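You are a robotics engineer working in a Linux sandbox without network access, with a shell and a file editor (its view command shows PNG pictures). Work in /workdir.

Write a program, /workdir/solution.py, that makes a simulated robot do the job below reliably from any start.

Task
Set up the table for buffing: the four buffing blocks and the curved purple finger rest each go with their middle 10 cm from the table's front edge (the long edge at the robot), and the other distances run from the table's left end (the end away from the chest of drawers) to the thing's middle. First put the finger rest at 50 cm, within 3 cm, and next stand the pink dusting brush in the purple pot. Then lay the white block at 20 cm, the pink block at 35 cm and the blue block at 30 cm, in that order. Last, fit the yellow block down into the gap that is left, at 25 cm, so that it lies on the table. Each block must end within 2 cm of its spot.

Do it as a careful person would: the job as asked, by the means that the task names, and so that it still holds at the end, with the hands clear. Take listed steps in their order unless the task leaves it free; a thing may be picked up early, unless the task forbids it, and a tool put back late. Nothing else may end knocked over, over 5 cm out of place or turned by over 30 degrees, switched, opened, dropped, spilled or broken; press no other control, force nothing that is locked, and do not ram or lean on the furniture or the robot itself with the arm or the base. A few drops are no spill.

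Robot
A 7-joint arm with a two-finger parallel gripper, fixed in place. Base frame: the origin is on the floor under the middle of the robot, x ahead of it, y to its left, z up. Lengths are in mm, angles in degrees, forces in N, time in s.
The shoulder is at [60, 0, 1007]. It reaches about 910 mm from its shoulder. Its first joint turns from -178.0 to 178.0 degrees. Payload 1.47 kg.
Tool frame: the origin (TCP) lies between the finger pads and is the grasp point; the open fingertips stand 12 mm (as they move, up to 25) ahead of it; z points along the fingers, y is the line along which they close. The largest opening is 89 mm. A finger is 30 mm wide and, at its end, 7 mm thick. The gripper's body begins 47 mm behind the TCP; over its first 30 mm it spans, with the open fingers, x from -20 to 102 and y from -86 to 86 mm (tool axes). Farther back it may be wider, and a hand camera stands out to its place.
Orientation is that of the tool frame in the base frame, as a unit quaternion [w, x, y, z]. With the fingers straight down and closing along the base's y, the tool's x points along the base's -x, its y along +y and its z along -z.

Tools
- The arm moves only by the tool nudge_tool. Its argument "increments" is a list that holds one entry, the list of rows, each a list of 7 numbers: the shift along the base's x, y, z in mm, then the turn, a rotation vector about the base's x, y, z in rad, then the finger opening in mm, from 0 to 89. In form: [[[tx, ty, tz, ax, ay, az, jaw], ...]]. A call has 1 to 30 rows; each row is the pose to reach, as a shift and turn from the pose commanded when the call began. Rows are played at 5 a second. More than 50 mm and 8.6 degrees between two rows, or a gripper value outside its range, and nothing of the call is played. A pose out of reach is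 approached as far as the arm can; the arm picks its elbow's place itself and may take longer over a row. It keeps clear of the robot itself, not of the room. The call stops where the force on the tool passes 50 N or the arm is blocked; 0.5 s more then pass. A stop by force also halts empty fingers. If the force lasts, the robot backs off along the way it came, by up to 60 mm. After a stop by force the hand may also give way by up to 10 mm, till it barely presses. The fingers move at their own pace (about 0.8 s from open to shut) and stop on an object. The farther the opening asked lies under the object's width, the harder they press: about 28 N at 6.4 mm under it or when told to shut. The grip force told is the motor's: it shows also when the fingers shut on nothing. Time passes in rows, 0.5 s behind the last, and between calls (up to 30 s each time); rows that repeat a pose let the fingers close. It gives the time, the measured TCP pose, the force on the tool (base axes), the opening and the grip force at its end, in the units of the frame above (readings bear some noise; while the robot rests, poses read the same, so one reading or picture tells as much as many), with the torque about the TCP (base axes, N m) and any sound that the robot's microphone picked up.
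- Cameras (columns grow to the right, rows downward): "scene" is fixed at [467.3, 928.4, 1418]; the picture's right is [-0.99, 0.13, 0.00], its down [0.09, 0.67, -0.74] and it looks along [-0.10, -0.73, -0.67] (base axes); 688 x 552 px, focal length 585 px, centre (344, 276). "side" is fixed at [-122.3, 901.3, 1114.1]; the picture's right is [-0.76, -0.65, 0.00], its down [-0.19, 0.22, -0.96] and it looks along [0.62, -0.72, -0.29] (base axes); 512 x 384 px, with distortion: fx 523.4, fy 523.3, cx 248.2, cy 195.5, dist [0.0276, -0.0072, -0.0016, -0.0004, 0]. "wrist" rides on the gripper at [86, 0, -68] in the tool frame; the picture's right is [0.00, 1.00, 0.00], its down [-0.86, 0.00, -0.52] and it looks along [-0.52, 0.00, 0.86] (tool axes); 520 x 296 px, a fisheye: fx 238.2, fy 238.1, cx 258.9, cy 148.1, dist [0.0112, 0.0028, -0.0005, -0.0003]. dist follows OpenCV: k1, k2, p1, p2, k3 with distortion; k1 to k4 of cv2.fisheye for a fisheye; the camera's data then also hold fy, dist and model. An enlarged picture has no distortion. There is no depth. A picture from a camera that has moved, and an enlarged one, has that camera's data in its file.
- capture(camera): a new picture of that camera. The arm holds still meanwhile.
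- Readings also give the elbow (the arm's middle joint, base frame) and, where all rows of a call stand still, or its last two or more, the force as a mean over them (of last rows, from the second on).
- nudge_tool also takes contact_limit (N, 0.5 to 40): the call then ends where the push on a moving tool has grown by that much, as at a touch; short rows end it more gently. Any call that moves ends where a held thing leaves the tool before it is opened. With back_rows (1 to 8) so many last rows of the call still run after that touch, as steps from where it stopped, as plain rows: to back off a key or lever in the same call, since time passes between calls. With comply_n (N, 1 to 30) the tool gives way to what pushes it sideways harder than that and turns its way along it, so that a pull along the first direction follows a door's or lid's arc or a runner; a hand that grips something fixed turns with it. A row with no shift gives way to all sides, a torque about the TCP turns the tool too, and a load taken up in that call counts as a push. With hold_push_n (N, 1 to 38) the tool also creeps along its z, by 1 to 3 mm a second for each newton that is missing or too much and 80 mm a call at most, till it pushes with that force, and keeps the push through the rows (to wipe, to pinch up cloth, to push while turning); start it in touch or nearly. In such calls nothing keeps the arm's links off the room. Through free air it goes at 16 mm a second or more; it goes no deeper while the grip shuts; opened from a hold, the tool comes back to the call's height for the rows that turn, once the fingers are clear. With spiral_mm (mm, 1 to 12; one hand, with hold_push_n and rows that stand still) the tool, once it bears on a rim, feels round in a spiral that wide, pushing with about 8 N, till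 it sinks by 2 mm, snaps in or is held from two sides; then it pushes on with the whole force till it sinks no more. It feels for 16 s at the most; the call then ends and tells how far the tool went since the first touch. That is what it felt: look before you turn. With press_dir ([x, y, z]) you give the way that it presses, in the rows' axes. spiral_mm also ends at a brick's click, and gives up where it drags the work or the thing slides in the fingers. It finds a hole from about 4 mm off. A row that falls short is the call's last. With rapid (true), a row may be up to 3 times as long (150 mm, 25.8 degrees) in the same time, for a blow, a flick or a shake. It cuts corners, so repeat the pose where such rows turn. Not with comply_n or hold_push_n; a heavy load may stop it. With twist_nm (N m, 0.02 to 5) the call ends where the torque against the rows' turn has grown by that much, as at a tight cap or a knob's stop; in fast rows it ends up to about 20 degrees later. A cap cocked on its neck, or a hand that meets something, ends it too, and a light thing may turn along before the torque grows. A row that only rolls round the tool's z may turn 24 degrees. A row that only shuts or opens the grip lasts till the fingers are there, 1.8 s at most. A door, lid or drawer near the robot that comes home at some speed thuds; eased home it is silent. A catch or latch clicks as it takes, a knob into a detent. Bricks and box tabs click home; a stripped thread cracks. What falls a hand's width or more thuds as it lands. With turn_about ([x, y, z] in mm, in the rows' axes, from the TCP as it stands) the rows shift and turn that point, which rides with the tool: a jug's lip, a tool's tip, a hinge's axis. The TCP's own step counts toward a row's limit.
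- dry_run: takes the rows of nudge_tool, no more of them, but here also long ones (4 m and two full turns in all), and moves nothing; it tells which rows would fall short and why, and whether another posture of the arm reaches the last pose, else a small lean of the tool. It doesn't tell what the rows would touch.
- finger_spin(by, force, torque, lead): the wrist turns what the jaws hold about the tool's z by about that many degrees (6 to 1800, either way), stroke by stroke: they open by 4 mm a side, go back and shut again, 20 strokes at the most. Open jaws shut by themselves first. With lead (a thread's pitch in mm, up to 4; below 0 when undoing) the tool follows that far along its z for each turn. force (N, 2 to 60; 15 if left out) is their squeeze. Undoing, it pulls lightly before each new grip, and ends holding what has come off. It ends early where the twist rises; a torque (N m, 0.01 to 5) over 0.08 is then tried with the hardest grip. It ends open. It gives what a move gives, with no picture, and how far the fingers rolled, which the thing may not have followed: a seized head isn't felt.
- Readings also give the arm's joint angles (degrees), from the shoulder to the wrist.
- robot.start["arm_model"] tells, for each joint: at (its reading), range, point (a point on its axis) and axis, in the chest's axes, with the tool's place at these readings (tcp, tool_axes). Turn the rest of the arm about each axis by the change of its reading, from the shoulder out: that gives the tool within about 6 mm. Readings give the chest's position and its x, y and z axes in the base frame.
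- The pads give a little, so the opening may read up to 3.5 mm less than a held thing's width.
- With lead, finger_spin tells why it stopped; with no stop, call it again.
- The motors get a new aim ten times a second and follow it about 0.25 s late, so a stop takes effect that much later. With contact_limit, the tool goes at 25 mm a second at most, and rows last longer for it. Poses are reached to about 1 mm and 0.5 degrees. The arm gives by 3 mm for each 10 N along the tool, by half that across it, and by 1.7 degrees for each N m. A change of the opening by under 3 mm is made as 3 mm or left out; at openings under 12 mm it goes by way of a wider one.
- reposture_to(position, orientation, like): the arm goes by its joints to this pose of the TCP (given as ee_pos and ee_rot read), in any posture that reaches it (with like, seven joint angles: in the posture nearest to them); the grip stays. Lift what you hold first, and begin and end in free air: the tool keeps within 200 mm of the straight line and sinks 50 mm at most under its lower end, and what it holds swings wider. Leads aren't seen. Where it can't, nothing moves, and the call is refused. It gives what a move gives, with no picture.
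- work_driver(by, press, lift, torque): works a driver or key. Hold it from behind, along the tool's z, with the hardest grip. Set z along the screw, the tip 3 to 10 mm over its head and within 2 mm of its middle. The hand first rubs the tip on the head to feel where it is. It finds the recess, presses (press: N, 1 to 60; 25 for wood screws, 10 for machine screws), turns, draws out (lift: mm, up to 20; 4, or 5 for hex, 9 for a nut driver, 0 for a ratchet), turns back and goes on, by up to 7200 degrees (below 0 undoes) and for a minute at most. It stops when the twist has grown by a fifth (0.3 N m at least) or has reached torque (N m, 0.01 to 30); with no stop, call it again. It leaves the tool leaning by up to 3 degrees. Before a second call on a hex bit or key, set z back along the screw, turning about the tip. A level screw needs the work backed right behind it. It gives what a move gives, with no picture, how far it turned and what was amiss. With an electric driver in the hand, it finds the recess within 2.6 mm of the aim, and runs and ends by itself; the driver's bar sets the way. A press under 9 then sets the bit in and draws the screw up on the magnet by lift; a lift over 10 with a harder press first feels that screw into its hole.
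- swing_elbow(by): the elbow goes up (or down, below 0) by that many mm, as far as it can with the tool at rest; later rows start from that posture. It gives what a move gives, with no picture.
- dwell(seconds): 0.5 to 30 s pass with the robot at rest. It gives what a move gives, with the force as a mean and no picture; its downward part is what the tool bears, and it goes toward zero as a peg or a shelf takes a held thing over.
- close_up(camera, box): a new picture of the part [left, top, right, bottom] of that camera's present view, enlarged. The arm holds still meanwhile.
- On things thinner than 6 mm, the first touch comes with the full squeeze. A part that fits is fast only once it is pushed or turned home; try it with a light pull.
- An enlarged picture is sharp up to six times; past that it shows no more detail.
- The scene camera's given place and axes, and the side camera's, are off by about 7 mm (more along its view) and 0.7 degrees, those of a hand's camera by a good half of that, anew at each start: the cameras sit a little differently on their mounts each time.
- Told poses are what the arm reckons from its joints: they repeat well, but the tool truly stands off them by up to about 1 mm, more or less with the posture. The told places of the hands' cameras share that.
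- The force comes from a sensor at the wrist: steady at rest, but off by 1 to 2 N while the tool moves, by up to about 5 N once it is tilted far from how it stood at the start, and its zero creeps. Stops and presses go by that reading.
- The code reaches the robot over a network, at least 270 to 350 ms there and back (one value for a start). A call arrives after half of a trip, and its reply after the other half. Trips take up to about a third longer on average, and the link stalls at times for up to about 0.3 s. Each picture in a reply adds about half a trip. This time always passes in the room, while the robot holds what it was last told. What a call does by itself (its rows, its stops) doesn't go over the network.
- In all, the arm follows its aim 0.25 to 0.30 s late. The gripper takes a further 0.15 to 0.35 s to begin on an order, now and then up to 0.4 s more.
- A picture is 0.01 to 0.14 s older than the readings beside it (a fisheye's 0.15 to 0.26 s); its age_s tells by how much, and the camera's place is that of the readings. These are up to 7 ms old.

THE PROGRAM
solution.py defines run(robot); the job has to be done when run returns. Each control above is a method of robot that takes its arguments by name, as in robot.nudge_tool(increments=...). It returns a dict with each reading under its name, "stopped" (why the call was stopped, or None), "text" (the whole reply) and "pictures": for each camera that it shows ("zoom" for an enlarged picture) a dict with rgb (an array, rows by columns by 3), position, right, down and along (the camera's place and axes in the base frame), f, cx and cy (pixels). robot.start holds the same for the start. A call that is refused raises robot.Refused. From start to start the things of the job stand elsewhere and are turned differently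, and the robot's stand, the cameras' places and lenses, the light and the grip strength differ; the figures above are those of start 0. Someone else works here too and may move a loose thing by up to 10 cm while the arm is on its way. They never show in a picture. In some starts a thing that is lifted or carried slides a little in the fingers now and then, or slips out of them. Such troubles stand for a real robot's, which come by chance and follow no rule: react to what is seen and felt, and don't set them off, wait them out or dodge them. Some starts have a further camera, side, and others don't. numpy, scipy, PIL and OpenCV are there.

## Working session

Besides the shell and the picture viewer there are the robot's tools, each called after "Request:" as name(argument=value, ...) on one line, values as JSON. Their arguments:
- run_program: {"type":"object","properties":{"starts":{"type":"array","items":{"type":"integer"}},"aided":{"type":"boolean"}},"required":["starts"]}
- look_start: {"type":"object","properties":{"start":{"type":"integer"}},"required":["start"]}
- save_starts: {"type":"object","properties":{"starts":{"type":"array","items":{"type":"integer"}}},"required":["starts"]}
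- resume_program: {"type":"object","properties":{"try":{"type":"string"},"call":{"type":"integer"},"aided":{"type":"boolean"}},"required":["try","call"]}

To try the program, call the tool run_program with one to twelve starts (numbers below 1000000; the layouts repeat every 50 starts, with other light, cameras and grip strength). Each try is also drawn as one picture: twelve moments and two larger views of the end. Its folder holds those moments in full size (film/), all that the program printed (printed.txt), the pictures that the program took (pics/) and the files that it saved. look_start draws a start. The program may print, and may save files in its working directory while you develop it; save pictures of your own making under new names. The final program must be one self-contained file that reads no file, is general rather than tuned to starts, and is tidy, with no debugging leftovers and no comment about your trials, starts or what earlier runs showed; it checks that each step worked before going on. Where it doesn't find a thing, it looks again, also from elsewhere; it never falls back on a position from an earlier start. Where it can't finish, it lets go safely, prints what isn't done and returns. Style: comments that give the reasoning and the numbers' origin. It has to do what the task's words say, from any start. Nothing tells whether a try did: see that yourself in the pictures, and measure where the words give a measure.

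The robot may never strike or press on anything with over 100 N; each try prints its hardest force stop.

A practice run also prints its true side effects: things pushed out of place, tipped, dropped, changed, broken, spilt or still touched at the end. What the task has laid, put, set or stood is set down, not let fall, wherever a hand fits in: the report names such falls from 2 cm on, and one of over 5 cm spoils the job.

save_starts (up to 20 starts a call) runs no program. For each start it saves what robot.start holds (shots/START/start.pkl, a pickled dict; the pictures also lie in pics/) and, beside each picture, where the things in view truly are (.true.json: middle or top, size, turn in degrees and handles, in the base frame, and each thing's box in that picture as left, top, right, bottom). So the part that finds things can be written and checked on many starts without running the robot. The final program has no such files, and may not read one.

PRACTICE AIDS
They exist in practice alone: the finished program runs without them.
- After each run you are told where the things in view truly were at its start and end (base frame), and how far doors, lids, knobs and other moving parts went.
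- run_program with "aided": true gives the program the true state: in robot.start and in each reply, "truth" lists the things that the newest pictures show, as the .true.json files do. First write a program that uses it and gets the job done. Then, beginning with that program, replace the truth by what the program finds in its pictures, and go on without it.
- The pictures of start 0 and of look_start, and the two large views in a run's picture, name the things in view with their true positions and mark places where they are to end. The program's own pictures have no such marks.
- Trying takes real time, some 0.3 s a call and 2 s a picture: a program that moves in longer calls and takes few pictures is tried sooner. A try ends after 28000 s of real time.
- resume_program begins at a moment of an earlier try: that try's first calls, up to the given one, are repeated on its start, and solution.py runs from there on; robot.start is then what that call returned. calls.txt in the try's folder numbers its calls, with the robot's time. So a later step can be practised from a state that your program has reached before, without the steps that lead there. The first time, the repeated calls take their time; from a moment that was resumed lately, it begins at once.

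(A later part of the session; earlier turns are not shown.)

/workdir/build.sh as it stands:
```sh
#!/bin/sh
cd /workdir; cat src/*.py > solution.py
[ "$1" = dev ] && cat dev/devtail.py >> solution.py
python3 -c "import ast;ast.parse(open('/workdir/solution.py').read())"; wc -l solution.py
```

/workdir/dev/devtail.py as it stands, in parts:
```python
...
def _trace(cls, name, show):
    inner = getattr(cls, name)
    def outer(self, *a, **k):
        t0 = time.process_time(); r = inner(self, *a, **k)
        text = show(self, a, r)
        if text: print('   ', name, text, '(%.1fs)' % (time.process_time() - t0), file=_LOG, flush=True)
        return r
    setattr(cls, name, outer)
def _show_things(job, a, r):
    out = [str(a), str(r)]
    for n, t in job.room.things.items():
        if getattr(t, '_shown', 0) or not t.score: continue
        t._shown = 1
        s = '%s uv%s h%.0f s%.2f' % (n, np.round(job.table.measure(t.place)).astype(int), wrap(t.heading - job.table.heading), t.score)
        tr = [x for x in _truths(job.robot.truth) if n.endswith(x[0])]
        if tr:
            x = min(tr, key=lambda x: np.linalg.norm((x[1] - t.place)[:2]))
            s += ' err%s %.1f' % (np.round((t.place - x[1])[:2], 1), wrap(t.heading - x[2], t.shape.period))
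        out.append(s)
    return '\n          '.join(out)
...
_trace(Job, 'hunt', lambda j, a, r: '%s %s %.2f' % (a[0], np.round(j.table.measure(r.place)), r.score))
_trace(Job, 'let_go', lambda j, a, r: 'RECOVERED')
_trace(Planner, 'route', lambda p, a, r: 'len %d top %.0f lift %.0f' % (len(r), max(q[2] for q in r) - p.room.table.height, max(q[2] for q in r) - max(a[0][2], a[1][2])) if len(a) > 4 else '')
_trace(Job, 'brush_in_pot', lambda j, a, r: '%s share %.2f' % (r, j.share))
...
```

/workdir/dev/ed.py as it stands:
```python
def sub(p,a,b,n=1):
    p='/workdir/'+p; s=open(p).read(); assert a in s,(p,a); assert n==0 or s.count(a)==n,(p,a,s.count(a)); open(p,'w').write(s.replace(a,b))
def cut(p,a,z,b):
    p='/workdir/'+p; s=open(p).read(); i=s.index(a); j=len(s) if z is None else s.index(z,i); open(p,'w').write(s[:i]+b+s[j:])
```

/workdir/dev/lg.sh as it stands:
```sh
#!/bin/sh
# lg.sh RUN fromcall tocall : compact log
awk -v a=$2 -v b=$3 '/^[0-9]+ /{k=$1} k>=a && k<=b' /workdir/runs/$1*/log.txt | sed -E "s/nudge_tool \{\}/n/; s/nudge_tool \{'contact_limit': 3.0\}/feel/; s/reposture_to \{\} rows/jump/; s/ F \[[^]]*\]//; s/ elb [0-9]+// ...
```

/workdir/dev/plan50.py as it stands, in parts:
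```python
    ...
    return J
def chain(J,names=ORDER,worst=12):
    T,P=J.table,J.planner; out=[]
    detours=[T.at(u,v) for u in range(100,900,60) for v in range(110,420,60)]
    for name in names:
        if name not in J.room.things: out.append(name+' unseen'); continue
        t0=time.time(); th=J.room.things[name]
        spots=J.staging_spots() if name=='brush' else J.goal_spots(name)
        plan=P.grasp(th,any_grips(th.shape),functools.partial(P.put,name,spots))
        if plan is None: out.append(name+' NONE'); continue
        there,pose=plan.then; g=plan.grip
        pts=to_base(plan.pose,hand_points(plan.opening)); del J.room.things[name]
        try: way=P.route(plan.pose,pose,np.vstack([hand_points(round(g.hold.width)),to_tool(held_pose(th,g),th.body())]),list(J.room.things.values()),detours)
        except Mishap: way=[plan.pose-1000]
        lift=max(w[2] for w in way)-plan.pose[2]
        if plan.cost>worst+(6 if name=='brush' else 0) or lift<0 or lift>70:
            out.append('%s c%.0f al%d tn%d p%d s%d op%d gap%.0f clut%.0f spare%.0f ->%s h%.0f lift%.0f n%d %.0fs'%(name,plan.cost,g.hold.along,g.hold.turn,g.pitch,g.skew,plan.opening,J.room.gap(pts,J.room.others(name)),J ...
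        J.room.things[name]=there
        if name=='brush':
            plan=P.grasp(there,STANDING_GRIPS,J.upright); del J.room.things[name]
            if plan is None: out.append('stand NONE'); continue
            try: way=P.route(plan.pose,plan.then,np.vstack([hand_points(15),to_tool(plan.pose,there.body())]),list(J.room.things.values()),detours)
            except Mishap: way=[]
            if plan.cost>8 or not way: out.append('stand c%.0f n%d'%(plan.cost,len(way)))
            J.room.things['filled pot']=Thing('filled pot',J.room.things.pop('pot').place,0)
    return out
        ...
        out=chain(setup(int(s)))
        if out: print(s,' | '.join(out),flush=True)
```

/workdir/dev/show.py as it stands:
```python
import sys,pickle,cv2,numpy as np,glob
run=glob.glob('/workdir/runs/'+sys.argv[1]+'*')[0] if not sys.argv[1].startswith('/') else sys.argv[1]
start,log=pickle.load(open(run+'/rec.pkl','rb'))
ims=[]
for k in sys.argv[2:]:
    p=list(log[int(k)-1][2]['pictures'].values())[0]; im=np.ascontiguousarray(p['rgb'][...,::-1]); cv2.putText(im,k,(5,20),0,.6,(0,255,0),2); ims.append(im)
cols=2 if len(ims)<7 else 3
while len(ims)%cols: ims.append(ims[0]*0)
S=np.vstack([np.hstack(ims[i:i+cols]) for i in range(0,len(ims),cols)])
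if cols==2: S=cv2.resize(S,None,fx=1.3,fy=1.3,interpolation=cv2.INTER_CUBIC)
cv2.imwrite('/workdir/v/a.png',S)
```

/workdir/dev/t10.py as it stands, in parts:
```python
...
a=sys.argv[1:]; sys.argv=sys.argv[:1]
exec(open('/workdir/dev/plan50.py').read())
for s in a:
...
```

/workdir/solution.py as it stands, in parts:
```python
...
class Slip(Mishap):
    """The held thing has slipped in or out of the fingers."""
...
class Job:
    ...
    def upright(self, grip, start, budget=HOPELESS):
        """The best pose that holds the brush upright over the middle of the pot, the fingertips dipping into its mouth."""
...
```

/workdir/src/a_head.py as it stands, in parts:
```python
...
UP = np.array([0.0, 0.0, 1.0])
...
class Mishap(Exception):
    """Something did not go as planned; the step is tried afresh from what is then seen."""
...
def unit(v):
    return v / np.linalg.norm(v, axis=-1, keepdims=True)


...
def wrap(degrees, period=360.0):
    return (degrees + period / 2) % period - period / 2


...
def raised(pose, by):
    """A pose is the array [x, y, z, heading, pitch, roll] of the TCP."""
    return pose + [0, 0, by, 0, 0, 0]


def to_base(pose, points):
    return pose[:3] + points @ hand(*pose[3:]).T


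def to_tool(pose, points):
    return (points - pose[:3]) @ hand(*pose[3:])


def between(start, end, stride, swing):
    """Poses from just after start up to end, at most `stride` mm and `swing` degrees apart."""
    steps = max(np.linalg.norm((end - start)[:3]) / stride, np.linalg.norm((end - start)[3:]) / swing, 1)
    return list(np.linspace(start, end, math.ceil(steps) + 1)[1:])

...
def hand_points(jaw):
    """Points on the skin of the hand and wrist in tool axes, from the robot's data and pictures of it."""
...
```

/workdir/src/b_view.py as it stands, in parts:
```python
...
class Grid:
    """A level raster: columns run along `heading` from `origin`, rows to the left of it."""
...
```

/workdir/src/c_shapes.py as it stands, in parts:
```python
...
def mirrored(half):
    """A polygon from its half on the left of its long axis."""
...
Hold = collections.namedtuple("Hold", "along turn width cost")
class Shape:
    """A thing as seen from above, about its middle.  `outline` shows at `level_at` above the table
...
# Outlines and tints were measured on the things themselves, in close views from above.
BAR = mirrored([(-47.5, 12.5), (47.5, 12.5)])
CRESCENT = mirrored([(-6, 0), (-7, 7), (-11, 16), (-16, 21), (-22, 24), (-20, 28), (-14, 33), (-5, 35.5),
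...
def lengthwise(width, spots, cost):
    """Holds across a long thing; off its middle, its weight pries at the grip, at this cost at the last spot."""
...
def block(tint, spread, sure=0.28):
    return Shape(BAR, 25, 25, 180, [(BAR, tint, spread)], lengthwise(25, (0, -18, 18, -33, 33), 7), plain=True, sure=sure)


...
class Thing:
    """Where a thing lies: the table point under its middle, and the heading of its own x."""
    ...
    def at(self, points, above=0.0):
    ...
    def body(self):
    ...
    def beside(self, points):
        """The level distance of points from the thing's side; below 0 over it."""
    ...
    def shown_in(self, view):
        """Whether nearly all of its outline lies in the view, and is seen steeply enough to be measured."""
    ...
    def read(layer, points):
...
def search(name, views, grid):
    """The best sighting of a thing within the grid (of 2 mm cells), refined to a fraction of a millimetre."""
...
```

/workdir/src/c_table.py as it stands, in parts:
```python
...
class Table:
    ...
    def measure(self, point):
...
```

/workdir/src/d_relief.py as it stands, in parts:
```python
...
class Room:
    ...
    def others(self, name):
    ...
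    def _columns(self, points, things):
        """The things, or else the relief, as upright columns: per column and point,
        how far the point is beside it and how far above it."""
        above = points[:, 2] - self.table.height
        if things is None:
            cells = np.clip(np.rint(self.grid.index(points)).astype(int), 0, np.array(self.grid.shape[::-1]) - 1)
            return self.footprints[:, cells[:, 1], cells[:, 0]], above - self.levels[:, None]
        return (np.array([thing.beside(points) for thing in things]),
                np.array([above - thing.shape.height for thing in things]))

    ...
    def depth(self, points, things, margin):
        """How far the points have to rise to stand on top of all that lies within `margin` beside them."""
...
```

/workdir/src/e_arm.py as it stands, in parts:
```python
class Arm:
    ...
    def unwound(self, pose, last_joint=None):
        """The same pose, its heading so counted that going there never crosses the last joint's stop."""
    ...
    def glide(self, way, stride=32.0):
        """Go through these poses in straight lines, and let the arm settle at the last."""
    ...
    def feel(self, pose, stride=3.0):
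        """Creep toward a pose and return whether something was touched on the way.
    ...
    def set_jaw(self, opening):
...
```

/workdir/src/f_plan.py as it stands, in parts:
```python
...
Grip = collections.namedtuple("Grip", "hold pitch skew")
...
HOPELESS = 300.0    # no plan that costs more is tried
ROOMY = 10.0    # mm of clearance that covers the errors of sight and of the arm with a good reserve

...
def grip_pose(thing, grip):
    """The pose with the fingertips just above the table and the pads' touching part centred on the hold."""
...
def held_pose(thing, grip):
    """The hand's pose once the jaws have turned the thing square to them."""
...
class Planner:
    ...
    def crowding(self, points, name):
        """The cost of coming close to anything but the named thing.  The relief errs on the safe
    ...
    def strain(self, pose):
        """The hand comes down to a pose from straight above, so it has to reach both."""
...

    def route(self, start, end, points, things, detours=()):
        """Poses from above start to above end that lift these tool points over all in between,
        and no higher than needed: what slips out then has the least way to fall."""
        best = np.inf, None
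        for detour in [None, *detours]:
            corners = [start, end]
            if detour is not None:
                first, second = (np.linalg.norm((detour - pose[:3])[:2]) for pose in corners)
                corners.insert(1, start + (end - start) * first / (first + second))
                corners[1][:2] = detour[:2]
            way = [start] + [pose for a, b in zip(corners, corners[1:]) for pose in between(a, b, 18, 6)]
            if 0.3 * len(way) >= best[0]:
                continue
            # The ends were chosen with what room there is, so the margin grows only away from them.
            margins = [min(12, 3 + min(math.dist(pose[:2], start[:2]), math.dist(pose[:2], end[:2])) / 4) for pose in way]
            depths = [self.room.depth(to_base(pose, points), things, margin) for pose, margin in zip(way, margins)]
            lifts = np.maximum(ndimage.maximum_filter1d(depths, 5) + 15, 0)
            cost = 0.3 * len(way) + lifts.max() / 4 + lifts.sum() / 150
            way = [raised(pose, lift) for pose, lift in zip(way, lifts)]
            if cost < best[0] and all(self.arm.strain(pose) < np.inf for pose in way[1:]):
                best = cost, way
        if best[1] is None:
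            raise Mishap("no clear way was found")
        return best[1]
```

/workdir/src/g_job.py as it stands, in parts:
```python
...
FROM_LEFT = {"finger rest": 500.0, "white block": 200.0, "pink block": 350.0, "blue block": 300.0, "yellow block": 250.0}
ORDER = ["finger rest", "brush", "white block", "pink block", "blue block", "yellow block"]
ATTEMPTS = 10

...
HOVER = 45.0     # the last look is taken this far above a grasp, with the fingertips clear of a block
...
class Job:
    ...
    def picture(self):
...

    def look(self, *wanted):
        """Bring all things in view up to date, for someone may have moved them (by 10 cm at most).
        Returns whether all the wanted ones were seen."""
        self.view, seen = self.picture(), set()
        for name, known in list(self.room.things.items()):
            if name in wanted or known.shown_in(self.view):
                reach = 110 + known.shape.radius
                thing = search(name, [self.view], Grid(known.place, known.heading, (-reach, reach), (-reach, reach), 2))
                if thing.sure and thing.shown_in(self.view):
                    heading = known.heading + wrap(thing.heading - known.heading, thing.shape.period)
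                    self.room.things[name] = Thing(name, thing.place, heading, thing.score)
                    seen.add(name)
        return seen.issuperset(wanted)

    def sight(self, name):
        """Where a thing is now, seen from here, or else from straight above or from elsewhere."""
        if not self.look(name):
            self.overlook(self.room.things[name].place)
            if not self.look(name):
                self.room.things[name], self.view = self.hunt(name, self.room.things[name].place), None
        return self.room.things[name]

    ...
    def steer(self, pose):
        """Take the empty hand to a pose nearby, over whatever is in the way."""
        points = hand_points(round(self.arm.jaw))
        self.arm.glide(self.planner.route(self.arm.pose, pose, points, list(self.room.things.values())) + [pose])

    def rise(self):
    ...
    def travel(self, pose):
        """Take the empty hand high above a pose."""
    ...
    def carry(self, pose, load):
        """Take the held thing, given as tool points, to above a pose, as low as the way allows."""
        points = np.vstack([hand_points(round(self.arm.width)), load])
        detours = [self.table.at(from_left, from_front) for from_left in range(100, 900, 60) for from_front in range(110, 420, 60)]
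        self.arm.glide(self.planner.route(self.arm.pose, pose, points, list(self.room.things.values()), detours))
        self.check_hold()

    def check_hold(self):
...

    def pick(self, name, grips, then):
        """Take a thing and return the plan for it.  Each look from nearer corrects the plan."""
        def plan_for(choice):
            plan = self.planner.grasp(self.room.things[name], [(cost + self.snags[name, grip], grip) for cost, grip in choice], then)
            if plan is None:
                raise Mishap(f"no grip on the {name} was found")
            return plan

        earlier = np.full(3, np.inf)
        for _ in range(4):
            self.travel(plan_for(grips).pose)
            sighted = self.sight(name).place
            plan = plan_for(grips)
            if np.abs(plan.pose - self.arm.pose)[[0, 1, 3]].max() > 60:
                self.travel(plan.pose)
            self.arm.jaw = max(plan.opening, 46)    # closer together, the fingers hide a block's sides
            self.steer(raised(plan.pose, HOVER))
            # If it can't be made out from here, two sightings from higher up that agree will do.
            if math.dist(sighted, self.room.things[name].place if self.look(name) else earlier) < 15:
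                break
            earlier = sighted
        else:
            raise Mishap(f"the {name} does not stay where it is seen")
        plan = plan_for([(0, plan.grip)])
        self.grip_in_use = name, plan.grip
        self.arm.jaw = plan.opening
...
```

```bash
cd /workdir && cat > /tmp/e5.py <<'EOF'
exec(open('/workdir/dev/ed.py').read())
f='src/f_plan.py'
cut(f,'    def route(self, start, end',None,'''    def shove(self, thing):
        """The first and last pose of the shut fingers for pushing a block lengthwise, or None.
        45 mm bare enough of its end for the pads (30 mm)."""
        best = TIGHT, None
        for way, end, pitch, aside in itertools.product((1, -1), (0, 180), (-24, 0, 22, 37), (-5, 5)):
            ahead = Thing(thing.name, thing.at((45 * way, 0)), thing.heading)
            poses = [grip_pose(Thing(thing.name, thing.at((0, aside)), thing.heading), Grip(Hold(along * way, end, 25, 0), pitch, 0))
                     for along in (-80, -18)]
            leading_end = ahead.at([(along * way, 0) for along in (20, 35, 47)], 12)
            points = np.vstack([to_base(pose, hand_points(0)) for pose in poses] + [leading_end])
            cost = max(map(self.strain, poses)) + self.crowding(points, thing.name) + abs(pitch) / 10
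            if cost < best[0] and self.room.table.measure(leading_end).min() > 20:
                best = cost, [self.arm.unwound(pose) for pose in poses]
        return best[1]

    def detours(self, start, end):
        """Poses to go by: all over the table's front part, and squarely behind the end."""
        table = self.room.table
        yield end + [*110 * table.back, 0, 0, 0]
        for place in itertools.product(range(100, 900, 60), range(110, 420, 60)):
            place = table.at(*place)[:2]
            first, second = math.dist(place, start[:2]), math.dist(place, end[:2])
            yield np.r_[place, (start + (end - start) * first / (first + second))[2:]]

    def route(self, start, end, jaw, load=None):
        """Poses from above start to above end that lift the hand and its load (tool points) over all
        in between, and no higher than needed: what slips out then has the least way to fall."""
        things, points, options = list(self.room.things.values()), hand_points(round(jaw)), [[start, end]]
        if load is not None:
            points = np.vstack([points, load])
            options += [[start, detour, end] for detour in self.detours(start, end)]
        best = np.inf, None
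        for corners in options:
            way = [start] + [pose for a, b in zip(corners, corners[1:]) for pose in between(a, b, 18, 6)]
            if 0.3 * len(way) >= best[0]:
                continue
            # The start may lie close to things, so the margin grows to its 14 mm only on the way.
            depths = [self.room.depth(to_base(pose, points), things, min(14, 3 + math.dist(pose[:2], start[:2]) / 4))
                      for pose in way]
            lifts = np.maximum(ndimage.maximum_filter1d(depths, 5) + 15, 0)
            cost = 0.3 * len(way) + lifts.max() / 4 + lifts.sum() / 150
            if load is not None and cost < best[0]:
                # What slips out over another thing may knock it or stay lying on it.
                shadows = [to_base(pose, load) * [1, 1, 0] + self.room.table.height * UP for pose in way]
                cost += 2 * sum(self.room.depth(shadow, things, 0) > 0 for shadow in shadows)
            way = [raised(pose, lift) for pose, lift in zip(way, lifts)]
            if cost < best[0] and all(self.arm.strain(pose) < np.inf for pose in way[1:]):
                best = cost, way
        if best[1] is None:
            raise Mishap("no clear way was found")
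        return best[1]


''')
sub(f,'''ROOMY = 10.0 ''','''TIGHT = 45.0    # at about this cost, a finger would graze the thing beside the one it takes
ROOMY = 10.0 ''')
f='src/d_relief.py'
sub(f,"np.array([above - thing.shape.height for thing in things]))","np.array([points[:, 2] - thing.place[2] - thing.shape.height for thing in things]))")
f='src/g_job.py'
sub(f,'''        points = hand_points(round(self.arm.jaw))
        self.arm.glide(self.planner.route(self.arm.pose, pose, points, list(self.room.things.values())) + [pose])
''','''        self.arm.glide(self.planner.route(self.arm.pose, pose, self.arm.jaw) + [pose])
''')
cut(f,"        points = np.vstack([hand_points(round(self.arm.width)), load])","        self.check_hold()","        self.arm.glide(self.planner.route(self.arm.pose, pose, self.arm.width, load))\n")
cut(f,"    def look(self, *wanted):","    def sight(self",'''    def seek(self, known):
        """A thing in the present view, near where it was: someone may have moved it, by 10 cm at most."""
        def at_level(above):
            reach = 110 + known.shape.radius
            origin = [*known.place[:2], self.table.height + above]
            return search(known.name, [self.view], Grid(origin, known.heading, (-reach, reach), (-reach, reach), 2))

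        def lies_on_a_block(thing):
            return thing.sure and any(other.name in BLOCKS and other.beside(thing.place[None])[0] < 0
                                      for other in self.room.others(thing.name))

        thing = at_level(0)
        if known.shape.holds and (lies_on_a_block(thing) or not thing.sure):
            on_top = at_level(BLOCK_SIDE)
            if lies_on_a_block(on_top) and on_top.score > thing.score:
                return on_top
        return thing

    def look(self, *wanted):
        """Bring all things in view up to date.  Returns whether all the wanted ones were seen."""
        self.view, seen = self.picture(), set()
        for name, known in list(self.room.things.items()):
            if name in wanted or known.shown_in(self.view):
                thing = self.seek(known)
                if thing.sure and thing.shown_in(self.view):
                    heading = known.heading + wrap(thing.heading - known.heading, thing.shape.period)
                    self.room.things[name] = Thing(name, thing.place, heading, thing.score)
                    seen.add(name)
        return seen.issuperset(wanted)

''')
sub(f,'''ORDER = ["finger rest", "brush", "white block", "pink block", "blue block", "yellow block"]
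''','''BLOCKS = ["white block", "pink block", "blue block", "yellow block"]
ORDER = ["finger rest", "brush", *BLOCKS]
''')
sub(f,'''            plan = plan_for(grips)
            if np.abs(plan.pose''','''            plan = plan_for(grips)
            if plan.cost > TIGHT and name in BLOCKS and may_shove:
                may_shove = False
                self.shove(name)
                continue
            if np.abs(plan.pose''')
sub(f,"        earlier = np.full(3, np.inf)\n","        earlier, may_shove = np.full(3, np.inf), True\n")
sub(f,'''    def pick(self, name, grips, then):''','''    def shove(self, name):
        """Push a block out from beside a thing that leaves no room for a finger."""
        thing = self.room.things[name]
        poses = self.planner.shove(thing)
        if poses is None:
            return
        self.travel(poses[0])
        self.arm.set_jaw(0)
        self.steer(raised(poses[0], HOVER))
        if self.arm.feel(poses[0], 4):
            raise Mishap(f"the fingers met something at the end of the {name}")
        self.arm.feel(poses[1])
        self.arm.glide([self.arm.pose + 0.1 * (poses[0] - poses[1]), raised(self.arm.pose + 0.1 * (poses[0] - poses[1]), HOVER)])
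        self.room.things[name] = Thing(name, thing.place + 45 * unit(poses[1] - poses[0])[:3], thing.heading)

    def pick(self, name, grips, then):''')
sub(f,'''        self.arm.glide([self.arm.pose + 0.1 * (poses[0] - poses[1]), raised(self.arm.pose + 0.1 * (poses[0] - poses[1]), HOVER)])
''','''        clear = self.arm.pose + 0.1 * (poses[0] - poses[1])
        self.arm.glide([clear, raised(clear, HOVER)])
''')
f='src/c_shapes.py'
sub(f,"BAR = mirrored([(-47.5, 12.5), (47.5, 12.5)])","BLOCK_SIDE = 25.0\nBAR = mirrored([(-47.5, BLOCK_SIDE / 2), (47.5, BLOCK_SIDE / 2)])")
sub(f,'''    return Shape(BAR, 25, 25, 180, [(BAR, tint, spread)], lengthwise(25, (0, -18, 18, -33, 33), 7), plain=True, sure=sure)''',
'''    holds = lengthwise(BLOCK_SIDE, (0, -18, 18, -33, 33), 7)
    return Shape(BAR, BLOCK_SIDE, BLOCK_SIDE, 180, [(BAR, tint, spread)], holds, plain=True, sure=sure)''')
sub('dev/devtail.py',"if len(a) > 4 else ''","if len(a) > 3 else ''")
sub('dev/devtail.py',"_trace(Job, 'let_go'","_trace(Job, 'shove', lambda j, a, r: 'SHOVED')\n_trace(Job, 'let_go'")
sub('dev/devtail.py',"s = '%s uv%s h%.0f s%.2f' % (n, ","s = '%s uv%s h%.0f s%.2f' % (n + ' up' * int(t.place[2] > job.table.height + 5), ")
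f='dev/plan50.py'
sub(f,"np.vstack([hand_points(round(g.hold.width)),to_tool(held_pose(th,g),th.body())]),list(J.room.things.values()),detours)","g.hold.width,to_tool(held_pose(th,g),th.body()))")
sub(f,"np.vstack([hand_points(15),to_tool(plan.pose,there.body())]),list(J.room.things.values()),detours)","15,to_tool(plan.pose,there.body()))")
sub(f,"        lift=max(w[2] for w in way)-plan.pose[2]\n","""        lift=max(w[2] for w in way)-plan.pose[2]
        load=to_tool(held_pose(th,g),th.body()); over=sum(J.room.depth(to_base(w,load)*[1,1,0]+760*UP,list(J.room.things.values()),0)>0 for w in way); STAT.setdefault(name,[]).append((len(way),over,lift,time.time()-t0))
""")
sub(f,"def chain(","STAT={}\ndef chain(")
sub(f,"        if out: print(s,' | '.join(out),flush=True)\n","        if out: print(s,' | '.join(out),flush=True)\n    print({k:np.mean(v,0).round(1).tolist() for k,v in STAT.items()})\n")
EOF
python3 /tmp/e5.py && ./build.sh dev && (OMP_NUM_THREADS=1 python3 dev/plan50.py $(seq 0 24) > /tmp/p1.txt 2>&1 & OMP_NUM_THREADS=1 python3 dev/plan50.py $(seq 25 49) > /tmp/p2.txt 2>&1; wait; cat /tmp/p1.txt /tmp/p2.txt)
```

```text
1410 solution.py
0 brush c9 al0 tn180 p22 s0 op41 gap36 clut23 spare32 ->[380. 130.] h150 lift95 n21 2s
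1 brush c30 al-12 tn180 p22 s-16 op52 gap5 clut19 spare15 ->[380. 130.] h150 lift95 n20 2s
5 brush c16 al-12 tn180 p49 s0 op41 gap9 clut8 spare15 ->[380. 130.] h150 lift95 n20 2s
7 brush c11 al0 tn180 p30 s0 op41 gap10 clut35 spare22 ->[380. 130.] h-180 lift95 n20 2s
8 brush c20 al10 tn180 p37 s-8 op47 gap6 clut33 spare24 ->[380. 130.] h150 lift55 n32 2s
11 brush c68 al-47 tn180 p49 s8 op30 gap-2 clut-8 spare14 ->[380. 130.] h150 lift95 n18 3s
15 brush c24 al-12 tn0 p-24 s-16 op52 gap6 clut9 spare20 ->[380. 130.] h150 lift56 n23 3s
16 brush c11 al0 tn180 p37 s0 op41 gap12 clut39 spare34 ->[380. 130.] h150 lift95 n20 2s
17 brush c9 al0 tn180 p22 s0 op41 gap10 clut23 spare32 ->[380. 130.] h150 lift95 n21 2s
18 brush c14 al10 tn180 p22 s0 op33 gap8 clut23 spare26 ->[380. 130.] h150 lift95 n22 3s
19 brush c17 al0 tn0 p-24 s-8 op47 gap9 clut12 spare19 ->[380. 130.] h150 lift95 n27 3s
20 brush c9 al0 tn180 p22 s0 op41 gap26 clut23 spare32 ->[380. 130.] h150 lift95 n20 2s
21 brush c25 al0 tn0 p-12 s-8 op47 gap6 clut28 spare12 ->[380. 130.] h150 lift95 n20 3s
23 brush c25 al0 tn180 p12 s-24 op58 gap11 clut-4 spare20 ->[380. 130.] h150 lift95 n21 3s
{'finger rest': [24.8, 0.0, 17.1, 1.1], 'brush': [24.3, 6.1, 74.1, 2.3], 'white block': [8.8, 0.0, 15.0, 0.1], 'pink block': [18.0, 2.4, 39.5, 0.9], 'blue block': [17.0, 2.6, 40.0, 0.9], 'yellow block': [11.4, 0.0, 27.5, 0.4]}
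27 brush c36 al0 tn180 p22 s-24 op58 gap5 clut14 spare10 ->[380. 130.] h150 lift95 n29 3s | white block c17 al-18 tn180 p55 s16 op62 gap124 clut51 spare19 ->[200. 100.] h0 lift15 n11 0s
28 brush c10 al-12 tn180 p30 s0 op41 gap15 clut40 spare30 ->[380. 130.] h150 lift95 n26 2s
32 brush c24 al0 tn0 p-24 s-16 op52 gap8 clut20 spare13 ->[380. 130.] h120 lift56 n37 3s | white block c12 al0 tn180 p55 s8 op57 gap107 clut62 spare16 ->[200. 100.] h0 lift15 n10 0s
34 brush c9 al0 tn180 p22 s0 op41 gap26 clut23 spare32 ->[380. 130.] h150 lift95 n28 2s
35 blue block c19 al-18 tn0 p0 s0 op34 gap4 clut121 spare208 ->[300. 100.] h-180 lift40 n32 3s
36 brush c13 al-12 tn180 p55 s0 op41 gap53 clut-1 spare20 ->[440. 130.] h150 lift95 n21 2s | blue block c17 al0 tn0 p-24 s0 op34 gap4 clut104 spare132 ->[300. 100.] h0 lift40 n11 2s
38 brush c10 al0 tn180 p30 s0 op41 gap64 clut35 spare26 ->[440. 130.] h120 lift95 n22 2s
42 finger rest c13 al6 tn-90 p12 s0 op59 gap83 clut-2 spare287 ->[500. 100.] h-136 lift18 n23 1s | brush c9 al0 tn180 p22 s0 op41 gap26 clut23 spare32 ->[440. 130.] h-30 lift95 n21 2s
{'finger rest': [24.1, 0.0, 15.7, 1.1], 'brush': [27.3, 7.1, 64.7, 2.2], 'white block': [9.2, 0.0, 15.0, 0.1], 'pink block': [17.9, 1.6, 39.1, 0.8], 'blue block': [15.7, 2.8, 40.6, 1.0], 'yellow block': [11.8, 0.0, 28.0, 0.4]}
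```

```bash
cd /workdir && python3 - <<'EOF'
exec(open('/workdir/dev/ed.py').read())
sub('src/f_plan.py',"cost = 0.3 * len(way) + lifts.max() / 4 + lifts.sum() / 150","cost = 0.3 * len(way) + lifts.max() / 4 + ((lifts / 60) ** 2).sum()")
EOF
cat > dev/inject.py <<'EOF'


# ---- fault injection (dev only): by the layout's finger rest position
_carry = Job.carry
_fired = set()
def _drop(job, name, uv, heading=None, lift=None, pitch=None):
    """take the held thing's middle to uv and let it fall"""
    a = job.arm; pose = a.pose.copy(); pose[2] += 60; a.glide([pose])
    if heading is not None: pose[3] += wrap(heading + job.table.heading - pose[3], 180)
    mid = to_base(pose, job._load).mean(0); pose[:2] += (job.table.at(*uv) - mid)[:2]; a.glide([pose])
    pose[2] -= to_base(pose, job._load)[:, 2].min() - job.table.height - lift; a.glide([pose])
    a.set_jaw(a.width + 9); a.glide([raised(a.pose, 60)]); a.set_jaw(0); print('INJECT', name, file=_LOG); raise Slip('injected')
def carry(job, pose, load):
    name = job.grip_in_use[0]; job._load = load; th = job.room.things; T = job.table
    key = name + ('!' if job.grip_in_use[1].hold.along == 15 else '')
    if key in PLAN and key not in _fired:
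        _fired.add(key); PLAN[key](job, name, th, T)
    return _carry(job, pose, load)
Job.carry = carry
def _uv(T, t, du=0, dv=0): return T.measure(t.place) + [du, dv]
PLANS = [
 {'brush': lambda j, n, th, T: _drop(j, n, _uv(T, th['yellow block'], 0, 0), 70, 40),
  'blue block': lambda j, n, th, T: _drop(j, n, _uv(T, th['pink block'], -3, 8), 0, 40),
  'yellow block': lambda j, n, th, T: _drop(j, n, _uv(T, th['blue block'], -28, 3), 0, 30)},
 {'brush': lambda j, n, th, T: _drop(j, n, _uv(T, th['blue block'], -35, 0), 80, 95),
  'pink block': lambda j, n, th, T: _drop(j, n, _uv(T, th['blue block'], 40, 0), 60, 40),
  'yellow block': lambda j, n, th, T: _drop(j, n, _uv(T, th['white block'], 16, 5), 0, 40)},
 {'brush': lambda j, n, th, T: _drop(j, n, (290, 372), 60, 55),
  'brush!': lambda j, n, th, T: (_carry(j, j.upright(j.grip_in_use[1], j.arm.pose)[1] - [*60 * T.back, -20, 0, 0, 0][:2] + [0] * 0 if False else j.upright(j.grip_in_use[1], j.arm.pose)[1], j._load), _drop(j, n, _uv(T, th['pot'], 0, -50), None, 110)),
  'blue block': lambda j, n, th, T: _drop(j, n, _uv(T, th['pink block'], 20, 30), 15, 40)},
]
_run2 = run
def run(robot):
    global PLAN
    x = [t for t in robot.start['truth'] if t['name'] == 'glitter finger rest'][0]['centre']
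    PLAN = PLANS[{516: 0, 574: 1, 524: 2}.get(round(x[0]), round(x[0]) % 3)]
    _run2(robot)
EOF
./build.sh dev && cat dev/inject.py >> solution.py
```

```text
1410 solution.py
```

Request:
run_program(starts=[153,155,156], aided=true)

```text
start 153: the program ran to its end; ended at 907 s after 376 calls; force stops 0; side effects: none; picture: runs/015_start153/film.png
truly, at the start (base frame, mm): glitter finger rest middle [516.0, 17.0, 771.0], turned 72.0 degrees; table front strip top [325.0, 50.0, 760.0], turned -90.0 degrees; dusting brush middle [662.0, 452.0, 770.0], turned 83.0 degrees; brush pot middle [528.0, 364.0, 800.0], turned -3.0 degrees; buffing block middle [437.0, 644.0, 772.0], turned 0.0 degrees; buffing block middle [415.0, 205.0, 772.0], turned 0.0 degrees; buffing block middle [433.0, 390.0, 772.0], turned 0.0 degrees; buffing block middle [405.0, 490.0, 772.0], turned 0.0 degrees; sanding bit middle [565.0, 491.0, 783.0], turned to 0.0 degrees (shut 0.0, open 360.0); lilac powder lid middle [575.0, 275.0, 788.0], turned -75.0 degrees; drill switch middle [565.0, 582.0, 794.0], slid to -0.0 (shut 0.0, open 8.0); cordless nail drill middle [565.0, 570.0, 783.0], turned -90.0 degrees; lilac powder jar middle [575.0, 275.0, 775.0], turned -75.0 degrees; drill cradle middle [565.0, 570.0, 771.0], turned -90.0 degrees
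truly, at the end (base frame, mm): glitter finger rest middle [291.0, 296.0, 771.0], turned 72.0 degrees; table front strip top [325.0, 50.0, 760.0], turned -90.0 degrees; dusting brush middle [543.0, 359.0, 823.0], turned -7.0 degrees; brush pot middle [528.0, 364.0, 800.0], turned -3.0 degrees; buffing block middle [289.0, 597.0, 772.0], turned 1.0 degrees; buffing block middle [290.0, 446.0, 772.0], turned 0.0 degrees; buffing block middle [290.0, 497.0, 772.0], turned 1.0 degrees; buffing block middle [287.0, 547.0, 772.0], turned -180.0 degrees; sanding bit middle [565.0, 491.0, 783.0], turned to 0.0 degrees (shut 0.0, open 360.0); drill switch middle [565.0, 582.0, 794.0], slid to -0.0 (shut 0.0, open 8.0); cordless nail drill middle [565.0, 570.0, 783.0], turned -90.0 degrees; drill cradle middle [565.0, 570.0, 771.0], turned -90.0 degrees; lilac powder lid middle [575.0, 275.0, 788.0], turned -75.0 degrees; lilac powder jar middle [575.0, 275.0, 775.0], turned -75.0 degrees; soak bowl middle [530.0, 725.0, 782.0], turned -90.0 degrees
truly, parts that move: sanding bit turns from 0 (shut) to 360 (open) degrees: 0 at the start, 0 to 0 on the way, 0 at the end; drill switch slides from 0 (shut) to 8 (open) mm: -0 at the start, -0 to -0 on the way, -0 at the end; dust collector switch turns from -12 (shut) to 12 (open) degrees: -12 at the start, -12 to -12 on the way, -12 at the end; collector fan turns from 0 (shut) to 360 (open) degrees: -0 at the start, -0 to -0 on the way, -0 at the end
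finger rest: it slipped in the fingers
brush: injected
brush: the fingers did not close on the brush
brush: the brush does not stay where it is seen
brush: the fingers are empty
brush: it slipped in the fingers
blue block: injected
blue block: the blue block does not stay where it is seen
blue block: the blue block does not stay where it is seen
blue block: the blue block does not stay where it is seen
yellow block: injected
The table is set up.
clock 906.4 cpu 145

start 155: the program ran to its end; ended at 552 s after 223 calls; force stops 0; side effects: brush pot was pushed out of place; picture: runs/015_start155/film.png
truly, at the start (base frame, mm): glitter finger rest middle [574.0, -4.0, 771.0], turned -2.0 degrees; table front strip top [375.0, 100.0, 760.0], turned -90.0 degrees; dusting brush middle [712.0, 502.0, 770.0], turned 83.0 degrees; brush pot middle [600.0, 430.0, 800.0], turned -90.0 degrees; buffing block middle [449.0, 613.0, 772.0], turned 0.0 degrees; buffing block middle [464.0, 264.0, 772.0], turned 0.0 degrees; buffing block middle [447.0, 400.0, 772.0], turned 0.0 degrees; buffing block middle [455.0, 540.0, 772.0], turned 0.0 degrees
truly, at the end (base frame, mm): glitter finger rest middle [338.0, 346.0, 771.0], turned -2.0 degrees; table front strip top [375.0, 100.0, 760.0], turned -90.0 degrees; dusting brush middle [400.0, 407.0, 823.0], turned 123.0 degrees; brush pot middle [412.0, 395.0, 800.0], turned -99.0 degrees; buffing block middle [337.0, 648.0, 772.0], turned 1.0 degrees; buffing block middle [346.0, 497.0, 772.0], turned 0.0 degrees; buffing block middle [339.0, 547.0, 772.0], turned 0.0 degrees; buffing block middle [339.0, 597.0, 772.0], turned 1.0 degrees; left table drawer middle [446.0, 500.0, 662.0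], slid to 0.0 (shut 0.0, open 300.0); sanding bit middle [615.0, 541.0, 783.0], turned to 0.0 degrees (shut 0.0, open 360.0); drill switch middle [615.0, 632.0, 794.0], slid to -0.0 (shut 0.0, open 8.0); cordless nail drill middle [615.0, 620.0, 783.0], turned -90.0 degrees; drill cradle middle [615.0, 620.0, 771.0], turned -90.0 degrees; lilac powder lid middle [625.0, 325.0, 788.0], turned -75.0 degrees; lilac powder jar middle [625.0, 325.0, 775.0], turned -75.0 degrees; soak bowl middle [580.0, 775.0, 782.0], turned -90.0 degrees
truly, parts that move: left table drawer slides from 0 (shut) to 300 (open) mm: 0 at the start, 0 to 0 on the way, 0 at the end; sanding bit turns from 0 (shut) to 360 (open) degrees: 0 at the start, 0 to 0 on the way, 0 at the end; drill switch slides from 0 (shut) to 8 (open) mm: -0 at the start, -0 to -0 on the way, -0 at the end; dust collector switch turns from -12 (shut) to 12 (open) degrees: -12 at the start, -12 to -12 on the way, -12 at the end
brush: injected
brush: the pot could not be looked into
pink block: injected
yellow block: injected
The table is set up.
clock 551.9 cpu 96

start 156: the program ran to its end; ended at 536 s after 211 calls; force stops 0; side effects: none; picture: runs/015_start156/film.png
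truly, at the start (base frame, mm): glitter finger rest middle [524.0, -80.0, 771.0], turned 49.0 degrees; table front strip top [325.0, 0.0, 760.0], turned -90.0 degrees; dusting brush middle [662.0, 402.0, 770.0], turned 83.0 degrees; brush pot middle [550.0, 330.0, 800.0], turned -90.0 degrees; buffing block middle [391.0, 551.0, 772.0], turned 0.0 degrees; buffing block middle [404.0, 159.0, 772.0], turned 0.0 degrees; buffing block middle [434.0, 240.0, 772.0], turned 0.0 degrees; buffing block middle [400.0, 469.0, 772.0], turned 0.0 degrees; emery board middle [330.0, -150.0, 762.0], turned -90.0 degrees; top coat brush cap middle [659.0, 0.0, 809.0], turned -60.0 degrees; dip base brush cap middle [660.0, 82.0, 809.0], turned -49.0 degrees; gold-stand nail tip middle [486.0, -216.0, 796.0], turned -28.0 degrees; base coat gel brush cap middle [604.0, -52.0, 769.0], turned 15.0 degrees; top coat bottle middle [653.0, 0.0, 795.0], turned -60.0 degrees; matte top coat brush cap middle [658.0, -82.0, 808.0], turned -68.0 degrees; dip base bottle middle [654.0, 82.0, 795.0], turned -49.0 degrees
truly, at the end (base frame, mm): glitter finger rest middle [293.0, 245.0, 771.0], turned 46.0 degrees; table front strip top [325.0, 0.0, 760.0], turned -90.0 degrees; dusting brush middle [617.0, 367.0, 823.0], turned -60.0 degrees; brush pot middle [606.0, 379.0, 800.0], turned -94.0 degrees; buffing block middle [289.0, 546.0, 772.0], turned 0.0 degrees; buffing block middle [292.0, 395.0, 772.0], turned 1.0 degrees; buffing block middle [291.0, 446.0, 772.0], turned 0.0 degrees; buffing block middle [290.0, 496.0, 772.0], turned 0.0 degrees; sanding bit middle [565.0, 441.0, 783.0], turned to 1.1 degrees (shut 0.0, open 360.0); drill switch middle [565.0, 532.0, 794.0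], slid to 0.0 (shut 0.0, open 8.0); cordless nail drill middle [565.0, 520.0, 783.0], turned -90.0 degrees; drill cradle middle [565.0, 520.0, 771.0], turned -90.0 degrees; lilac powder lid middle [575.0, 225.0, 788.0], turned -75.0 degrees; lilac powder jar middle [575.0, 225.0, 775.0], turned -75.0 degrees; soak bowl middle [530.0, 675.0, 782.0], turned -90.0 degrees
truly, parts that move: sanding bit turns from 0 (shut) to 360 (open) degrees: 0 at the start, 0 to 1.1 on the way, 1.1 at the end; drill switch slides from 0 (shut) to 8 (open) mm: -0 at the start, -0 to -0 on the way, 0 at the end; dust collector switch turns from -12 (shut) to 12 (open) degrees: -12 at the start, -12 to -12 on the way, -12 at the end; collector fan turns from 0 (shut) to 360 (open) degrees: -0 at the start, -0 to -0 on the way, -0 at the end
brush: injected
brush: injected
blue block: injected
The table is set up.
clock 534.8 cpu 75
```

```bash
cd /workdir && python3 dev/moved.py 015 | cut -c1-420; echo; grep -an "INJECT" runs/015_*/log.txt; dev/lg.sh 015_start155 48 56 | sed -E 's/\| (pink|white|yellow) block[^|]*//g; s/ j \[[^]]*\]//'; echo; echo; dev/lg.sh 015_start156 78 100 | sed -E 's/\| (pink|white|yellow|blue) block[^|]*//g; s/\| finger rest[^|]*//; s/ j \[[^]]*\]//' | cut -c1-260
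```

```text
015_start153 29 glitter finger rest [516.  17. 771.] d[ 26. -76.   0.] yaw2 tcp [514.  26. 970.]->[512.  25. 836.]
015_start155 74 brush pot [419. 382. 800.] d[14. -2.  7.] yaw1 tcp [471. 344. 971.]->[472. 343. 837.] ; 76 brush pot [433. 380. 807.] d[-18.   6.  -7.] yaw7 tcp [472. 343. 837.]->[471. 343. 969.]
015_start156 91 dusting brush [504. 322. 817.] d[  0. -61. -47.] yaw-31 tcp [493. 343. 869.]->[493. 343. 869.] ; 92 dusting brush [504. 261. 770.] d[-15.  -1.   0.] yaw-4 tcp [493. 343. 869.]->[492. 343. 970.] ; 101 brush pot [550. 330. 800.] d[56. 49.  0.] yaw-4 tcp [488. 281. 971.]->[488. 281. 836.]

runs/015_start153/log.txt:101:INJECT brush
runs/015_start153/log.txt:390:INJECT blue block
runs/015_start153/log.txt:672:INJECT yellow block
runs/015_start155/log.txt:73:INJECT brush
runs/015_start155/log.txt:246:INJECT pink block
runs/015_start155/log.txt:333:INJECT yellow block
runs/015_start156/log.txt:74:INJECT brush
runs/015_start156/log.txt:138:INJECT brush
runs/015_start156/log.txt:298:INJECT blue block

48 n rows 4 119.3 [710.9, 485.9, 827.7] w 41.1  
49 feel rows 11 122.4 [711.4, 486.1, 789.5] w 41.1  
50 n rows 3 124.4 [711.3, 486.0, 789.3] w 12.9  HELD brush tool[-4. -0. 25.] h10 tilt 17 | pick brush cost 11.3 Grip((along=-12, turn=180, width=15, cost=0.39112720688094155), pitch=49, skew=0) open 41 pose [711. 486. 790. 263.  49.   0.] width 12.9 (2.4s)
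51 n rows 4 126.1 [710.6, 485.9, 849.5] w 12.9  HELD brush tool[-4. -0. 25.] h70 tilt 17
52 n rows 11 129.1 [444.2, 414.3, 852.1] w 12.9  HELD brush tool[-4. -0. 25.] h73 tilt 17
53 n rows 4 130.7 [439.7, 415.0, 881.3] w 12.9  HELD brush tool[-4.  0. 25.] h102 tilt 17
54 n rows 3 132.6 [439.9, 415.1, 881.3] w 22.5  
55 n rows 4 134.2 [440.4, 414.7, 941.6] w 22.5  
56 n rows 3 136.0 [440.3, 414.8, 941.5] w 0.0  HELD pot tool[-130.  -15.   66.] h40 tilt 0 |INJECT brush


78 n rows 12 202.8 [338.9, 393.1, 835.4] w 45.6   | look ('brush',) | True | brush uv[335 138] h-59 s0.79 err[0.6 1.6] -0.6 (1.5s)
80 n rows 4 206.6 [340.4, 392.1, 826.3] w 40.8  
81 feel rows 11 209.9 [340.0, 391.6, 790.3] w 40.8  
82 n rows 3 212.0 [339.8, 391.4, 790.2] w 14.4  HELD brush tool[-2. -1. 29.] h10 tilt 18 | pick brush cost 1.3 Grip((along=15, turn=0, width=15, cost=0), pitch=50, skew=0) open 41 pose [340. 392. 790. 301.  50.   0.] width 14.4 (3.4s) | route len 19 top 202 li
83 n rows 23 218.9 [541.0, 345.8, 962.1] w 14.4  HELD brush tool[-0. -0. 30.] h178 tilt 89
84 n rows 4 220.7 [541.8, 345.9, 1022.4] w 14.4  HELD brush tool[-0.  0. 31.] h238 tilt 89
85 n rows 4 222.5 [492.1, 343.3, 1021.3] w 14.4  HELD brush tool[-0.  1. 30.] h237 tilt 89
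86 n rows 4 224.3 [492.4, 343.0, 966.9] w 14.4  HELD brush tool[-0.  1. 30.] h183 tilt 89
87 n rows 3 226.2 [492.5, 343.0, 967.0] w 23.1  
88 n rows 4 227.9 [492.3, 343.5, 1027.0] w 23.1  
89 n rows 3 230.1 [492.4, 343.5, 1026.9] w 22.8  HELD brush tool[11.  1. 56.] h215 tilt 88 |INJECT brush
90 feel rows 29 237.7 [492.7, 343.1, 869.1] w 22.8 stopped in row 20: TOUCH HELD brush tool[12. -1. 56.] h57 tilt 87
91 n rows 3 239.8 [492.9, 343.2, 869.1] w 34.8  
92 n rows 10 242.7 [491.9, 343.3, 970.3] w 34.8  
93 n rows 3 244.8 [491.9, 343.2, 970.2] w 80.0   | let_go RECOVERED (0.0s)
94 jump  248.2 [491.8, 329.6, 972.4] w 80.0   | look ('pot',) | True | pot uv[417 359] h-0 s0.90 err[0.2 0.2] 0.3 | brush uv[488 297] h-88 s0.65 err[-0.3 -0.5] -0.6 (1.5s) | brush_in_pot False share 0.00 (1.5s)
96 jump  254.6 [487.5, 279.9, 970.6] w 80.0   | look ('brush',) | False | pot uv[414 359] h-0 s1.22 err[0.5 3.3] 0.0 
98 jump  260.4 [431.4, 259.0, 972.7] w 80.0   | look ('brush',) | True | pot uv[417 358] h-1 s0.82 err[-0.3  0.4] -0.5 | brush uv[486 297] h-86 s0.73 err[0.2 0.8] 1.1 (2.3s)
100 jump  268.8 [488.1, 280.9, 971.1] w 80.0  
```

```bash
cd /workdir && sed -n '101,150p' runs/015_start153/log.txt | grep -av "white block\|pink block\|finger rest\|pot uv\|blue block" | sed -E "s/nudge_tool \{\}/n/; s/reposture_to \{\} rows/jump/; s/ F \[.*elb [0-9]+//; s/^ +/ /" | cut -c1-170 | tr '\n' '|' | cut -c1-2500; echo; echo; sed -n '390,425p' runs/015_start153/log.txt | grep -av "white block\|yellow block\|finger rest\|pot uv" | sed -E "s/nudge_tool \{\}/n/; s/reposture_to \{\} rows/jump/; s/ F \[.*elb [0-9]+//; s/^ +/ /" | cut -c1-170 | tr '\n' '|' | cut -c1-2000
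```

```text
INJECT brush|74 n rows 3 169.1 [402.1, 486.7, 891.0] w 11.9  |75 n rows 9 171.8 [401.4, 486.2, 970.7] w 11.9  |76 n rows 3 174.0 [401.4, 486.2, 970.6] w 79.2  | let_go RECOVERED (0.0s)|77 jump  176.6 [470.2, 364.6, 972.0] w 79.2  | look ('pot',)| True| brush_in_pot False share 0.00 (0.7s)|79 jump  181.9 [387.5, 446.6, 970.5] w 79.2  | look ('brush',)| True| brush uv[290 206] h87 s0.56 err[-2.7  0.1] -1.7 (1.8s)|81 n rows 12 190.8 [392.3, 461.7, 831.9] w 46.4  | look ('brush',)| True| brush uv[292 208] h89 s0.53 err[-0.9 -2.1] 0.3 (1.1s)|83 n rows 4 194.0 [395.5, 458.8, 823.6] w 41.2  |84 nudge_tool {'contact_limit': 3.0} rows 11 197.1 [395.5, 458.1, 786.8] w 41.2  |85 n rows 3 199.3 [395.5, 458.1, 787.1] w 4.1  HELD block tool[32.  9. 15.] h12 tilt 0|86 n rows 3 201.3 [395.5, 458.1, 787.1] w 40.9  |87 n rows 15 205.2 [395.2, 458.8, 970.1] w 40.9  |88 n rows 3 207.2 [395.2, 458.7, 969.9] w 80.0  | let_go RECOVERED (0.0s)|89 jump  210.1 [471.2, 363.7, 971.9] w 80.0  | look ('pot',)| True| brush_in_pot False share 0.00 (0.7s)|91 jump  217.0 [395.1, 459.4, 970.0] w 80.0  | look ('brush',)| True| brush uv[277 207] h88 s0.43 err[-1.7 11.5] 0.9 (2.1s)|93 jump  224.3 [395.7, 530.7, 970.7] w 80.0  |94 n rows 12 228.2 [394.7, 530.5, 831.8] w 46.1  | look ('brush',)| False (1.5s)|


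INJECT blue block|223 n rows 3 568.1 [279.1, 449.7, 888.5] w 11.9  |224 n rows 9 570.7 [279.3, 449.8, 969.9] w 11.9  |225 n rows 3 573.1 [279.3, 449.8, 969.8] w 80.0  | let_go RECOVERED (0.0s)|226 jump  574.4 [297.5, 450.3, 970.5] w 80.0  | look ('blue block',)| True| blue block uv[346 118] h0 s0.79 err[10.9  2.1] -0.4 (1.1s)|228 n rows 12 580.0 [305.2, 451.0, 833.6] w 50.8  | look ('blue block',)| True| blue block up uv[347 105] h0 s0.74 err[-1.7  1.4] -0.4 (0.8s)|230 n rows 12 584.5 [305.6, 451.1, 970.5] w 50.8  |231 n rows 3 586.6 [305.6, 451.0, 970.4] w 80.0  |232 jump  587.6 [293.0, 450.8, 970.2] w 80.0  | look ('blue block',)| True| blue block uv[346 119] h-0 s0.82 err[12.   2.3] -0.8 (1.1s)|234 n rows 12 592.8 [307.3, 451.1, 833.7] w 50.8  | look ('blue block',)| True| blue block up uv[347 105] h0 s0.78 err[-2.   1.5] -0.5 (0.7s)|236 n rows 12 597.2 [307.0, 451.4, 970.1] w 50.8  |237 n rows 3 599.2 [307.0, 451.4, 970.0] w 80.0  |238 jump  600.3 [293.1, 450.3, 969.7] w 80.0  |
```

```bash
cd /workdir && dev/lg.sh 015_start155 60 86 | sed -E 's/\| (pink|white|yellow|blue) block[^|]*//g; s/\| finger rest[^|]*//; s/ j \[[^]]*\]//' | cut -c1-330; python3 dev/show.py 015_start155 73 75
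```

```text
60 jump  146.6 [541.9, 429.6, 971.8] w 80.1   | look ('pot',) | False | brush uv[454 224] h102 s0.65 err[-0.8  0.1] 2.5 (2.5s)
62 jump  151.5 [540.4, 453.0, 972.2] w 80.1   | look ('pot',) | False | brush uv[453 224] h101 s0.70 err[-0.5  0.5] 1.3 (3.5s)
64 jump  158.8 [562.6, 385.8, 971.9] w 80.1   | look ('pot',) | False 
66 jump  162.4 [583.4, 448.4, 995.1] w 80.1  
68 jump  165.4 [391.6, 446.8, 1016.9] w 80.1   | hunt pot [466. 180.] 0.79 (0.3s) | let_go RECOVERED (0.0s)
70 jump  168.3 [361.0, 382.2, 972.4] w 80.1   | look ('pot',) | True | pot uv[466 180] h-1 s0.90 err[-0.8 -0.1] -0.3 | brush uv[454 224] h99 s0.67 err[-0.3  0. ] -1.0 (2.2s) | brush_in_pot False share 0.00 (2.2s)
72 jump  179.3 [470.6, 343.6, 970.6] w 80.1   | look ('brush',) | True | pot uv[465 180] h-1 s0.91 err[-0.9  0.3] -0.4 | brush uv[454 224] h99 s0.60 err[-0.5 -0.2] -0.9 (2.0s)
74 n rows 13 189.6 [472.1, 342.6, 836.8] w 48.9   | look ('brush',) | False 
76 n rows 13 198.6 [471.1, 343.1, 969.0] w 45.9  
77 n rows 3 200.6 [471.0, 343.1, 968.9] w 80.1  
78 jump  201.7 [471.1, 343.2, 969.8] w 80.1   | look ('brush',) | True | pot uv[462 176] h-1 s0.89 err[-0.6  0. ] 0.3 | brush uv[454 224] h99 s0.67 err[-0.8 -0.4] -0.9 (1.6s)
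80 n rows 13 210.5 [469.4, 342.7, 836.2] w 45.9   | look ('brush',) | True | pot uv[461 177] h-1 s0.95 err[0.  0.1] 0.3 | brush uv[453 225] h99 s0.73 err[-0.   0.9] -0.5 (1.0s)
82 n rows 4 213.6 [472.1, 345.2, 828.1] w 33.3  
83 feel rows 11 216.6 [471.8, 344.0, 790.6] w 33.3  
84 n rows 3 218.7 [471.7, 344.0, 790.5] w 14.7  HELD brush tool[39. -0. 38.] h10 tilt 18 | pick brush cost 10.0 Grip((along=-47, turn=180, width=15, cost=6.0), pitch=22, skew=0) open 33 pose [471. 344. 791. 280.  22.   0.] width 14.7 (20.0s) | route len 22 top 74 lift 44 (1.2s)
85 n rows 24 225.5 [372.0, 501.6, 823.4] w 14.7  HELD brush tool[39. -0. 38.] h43 tilt 19 | look () | True 
```

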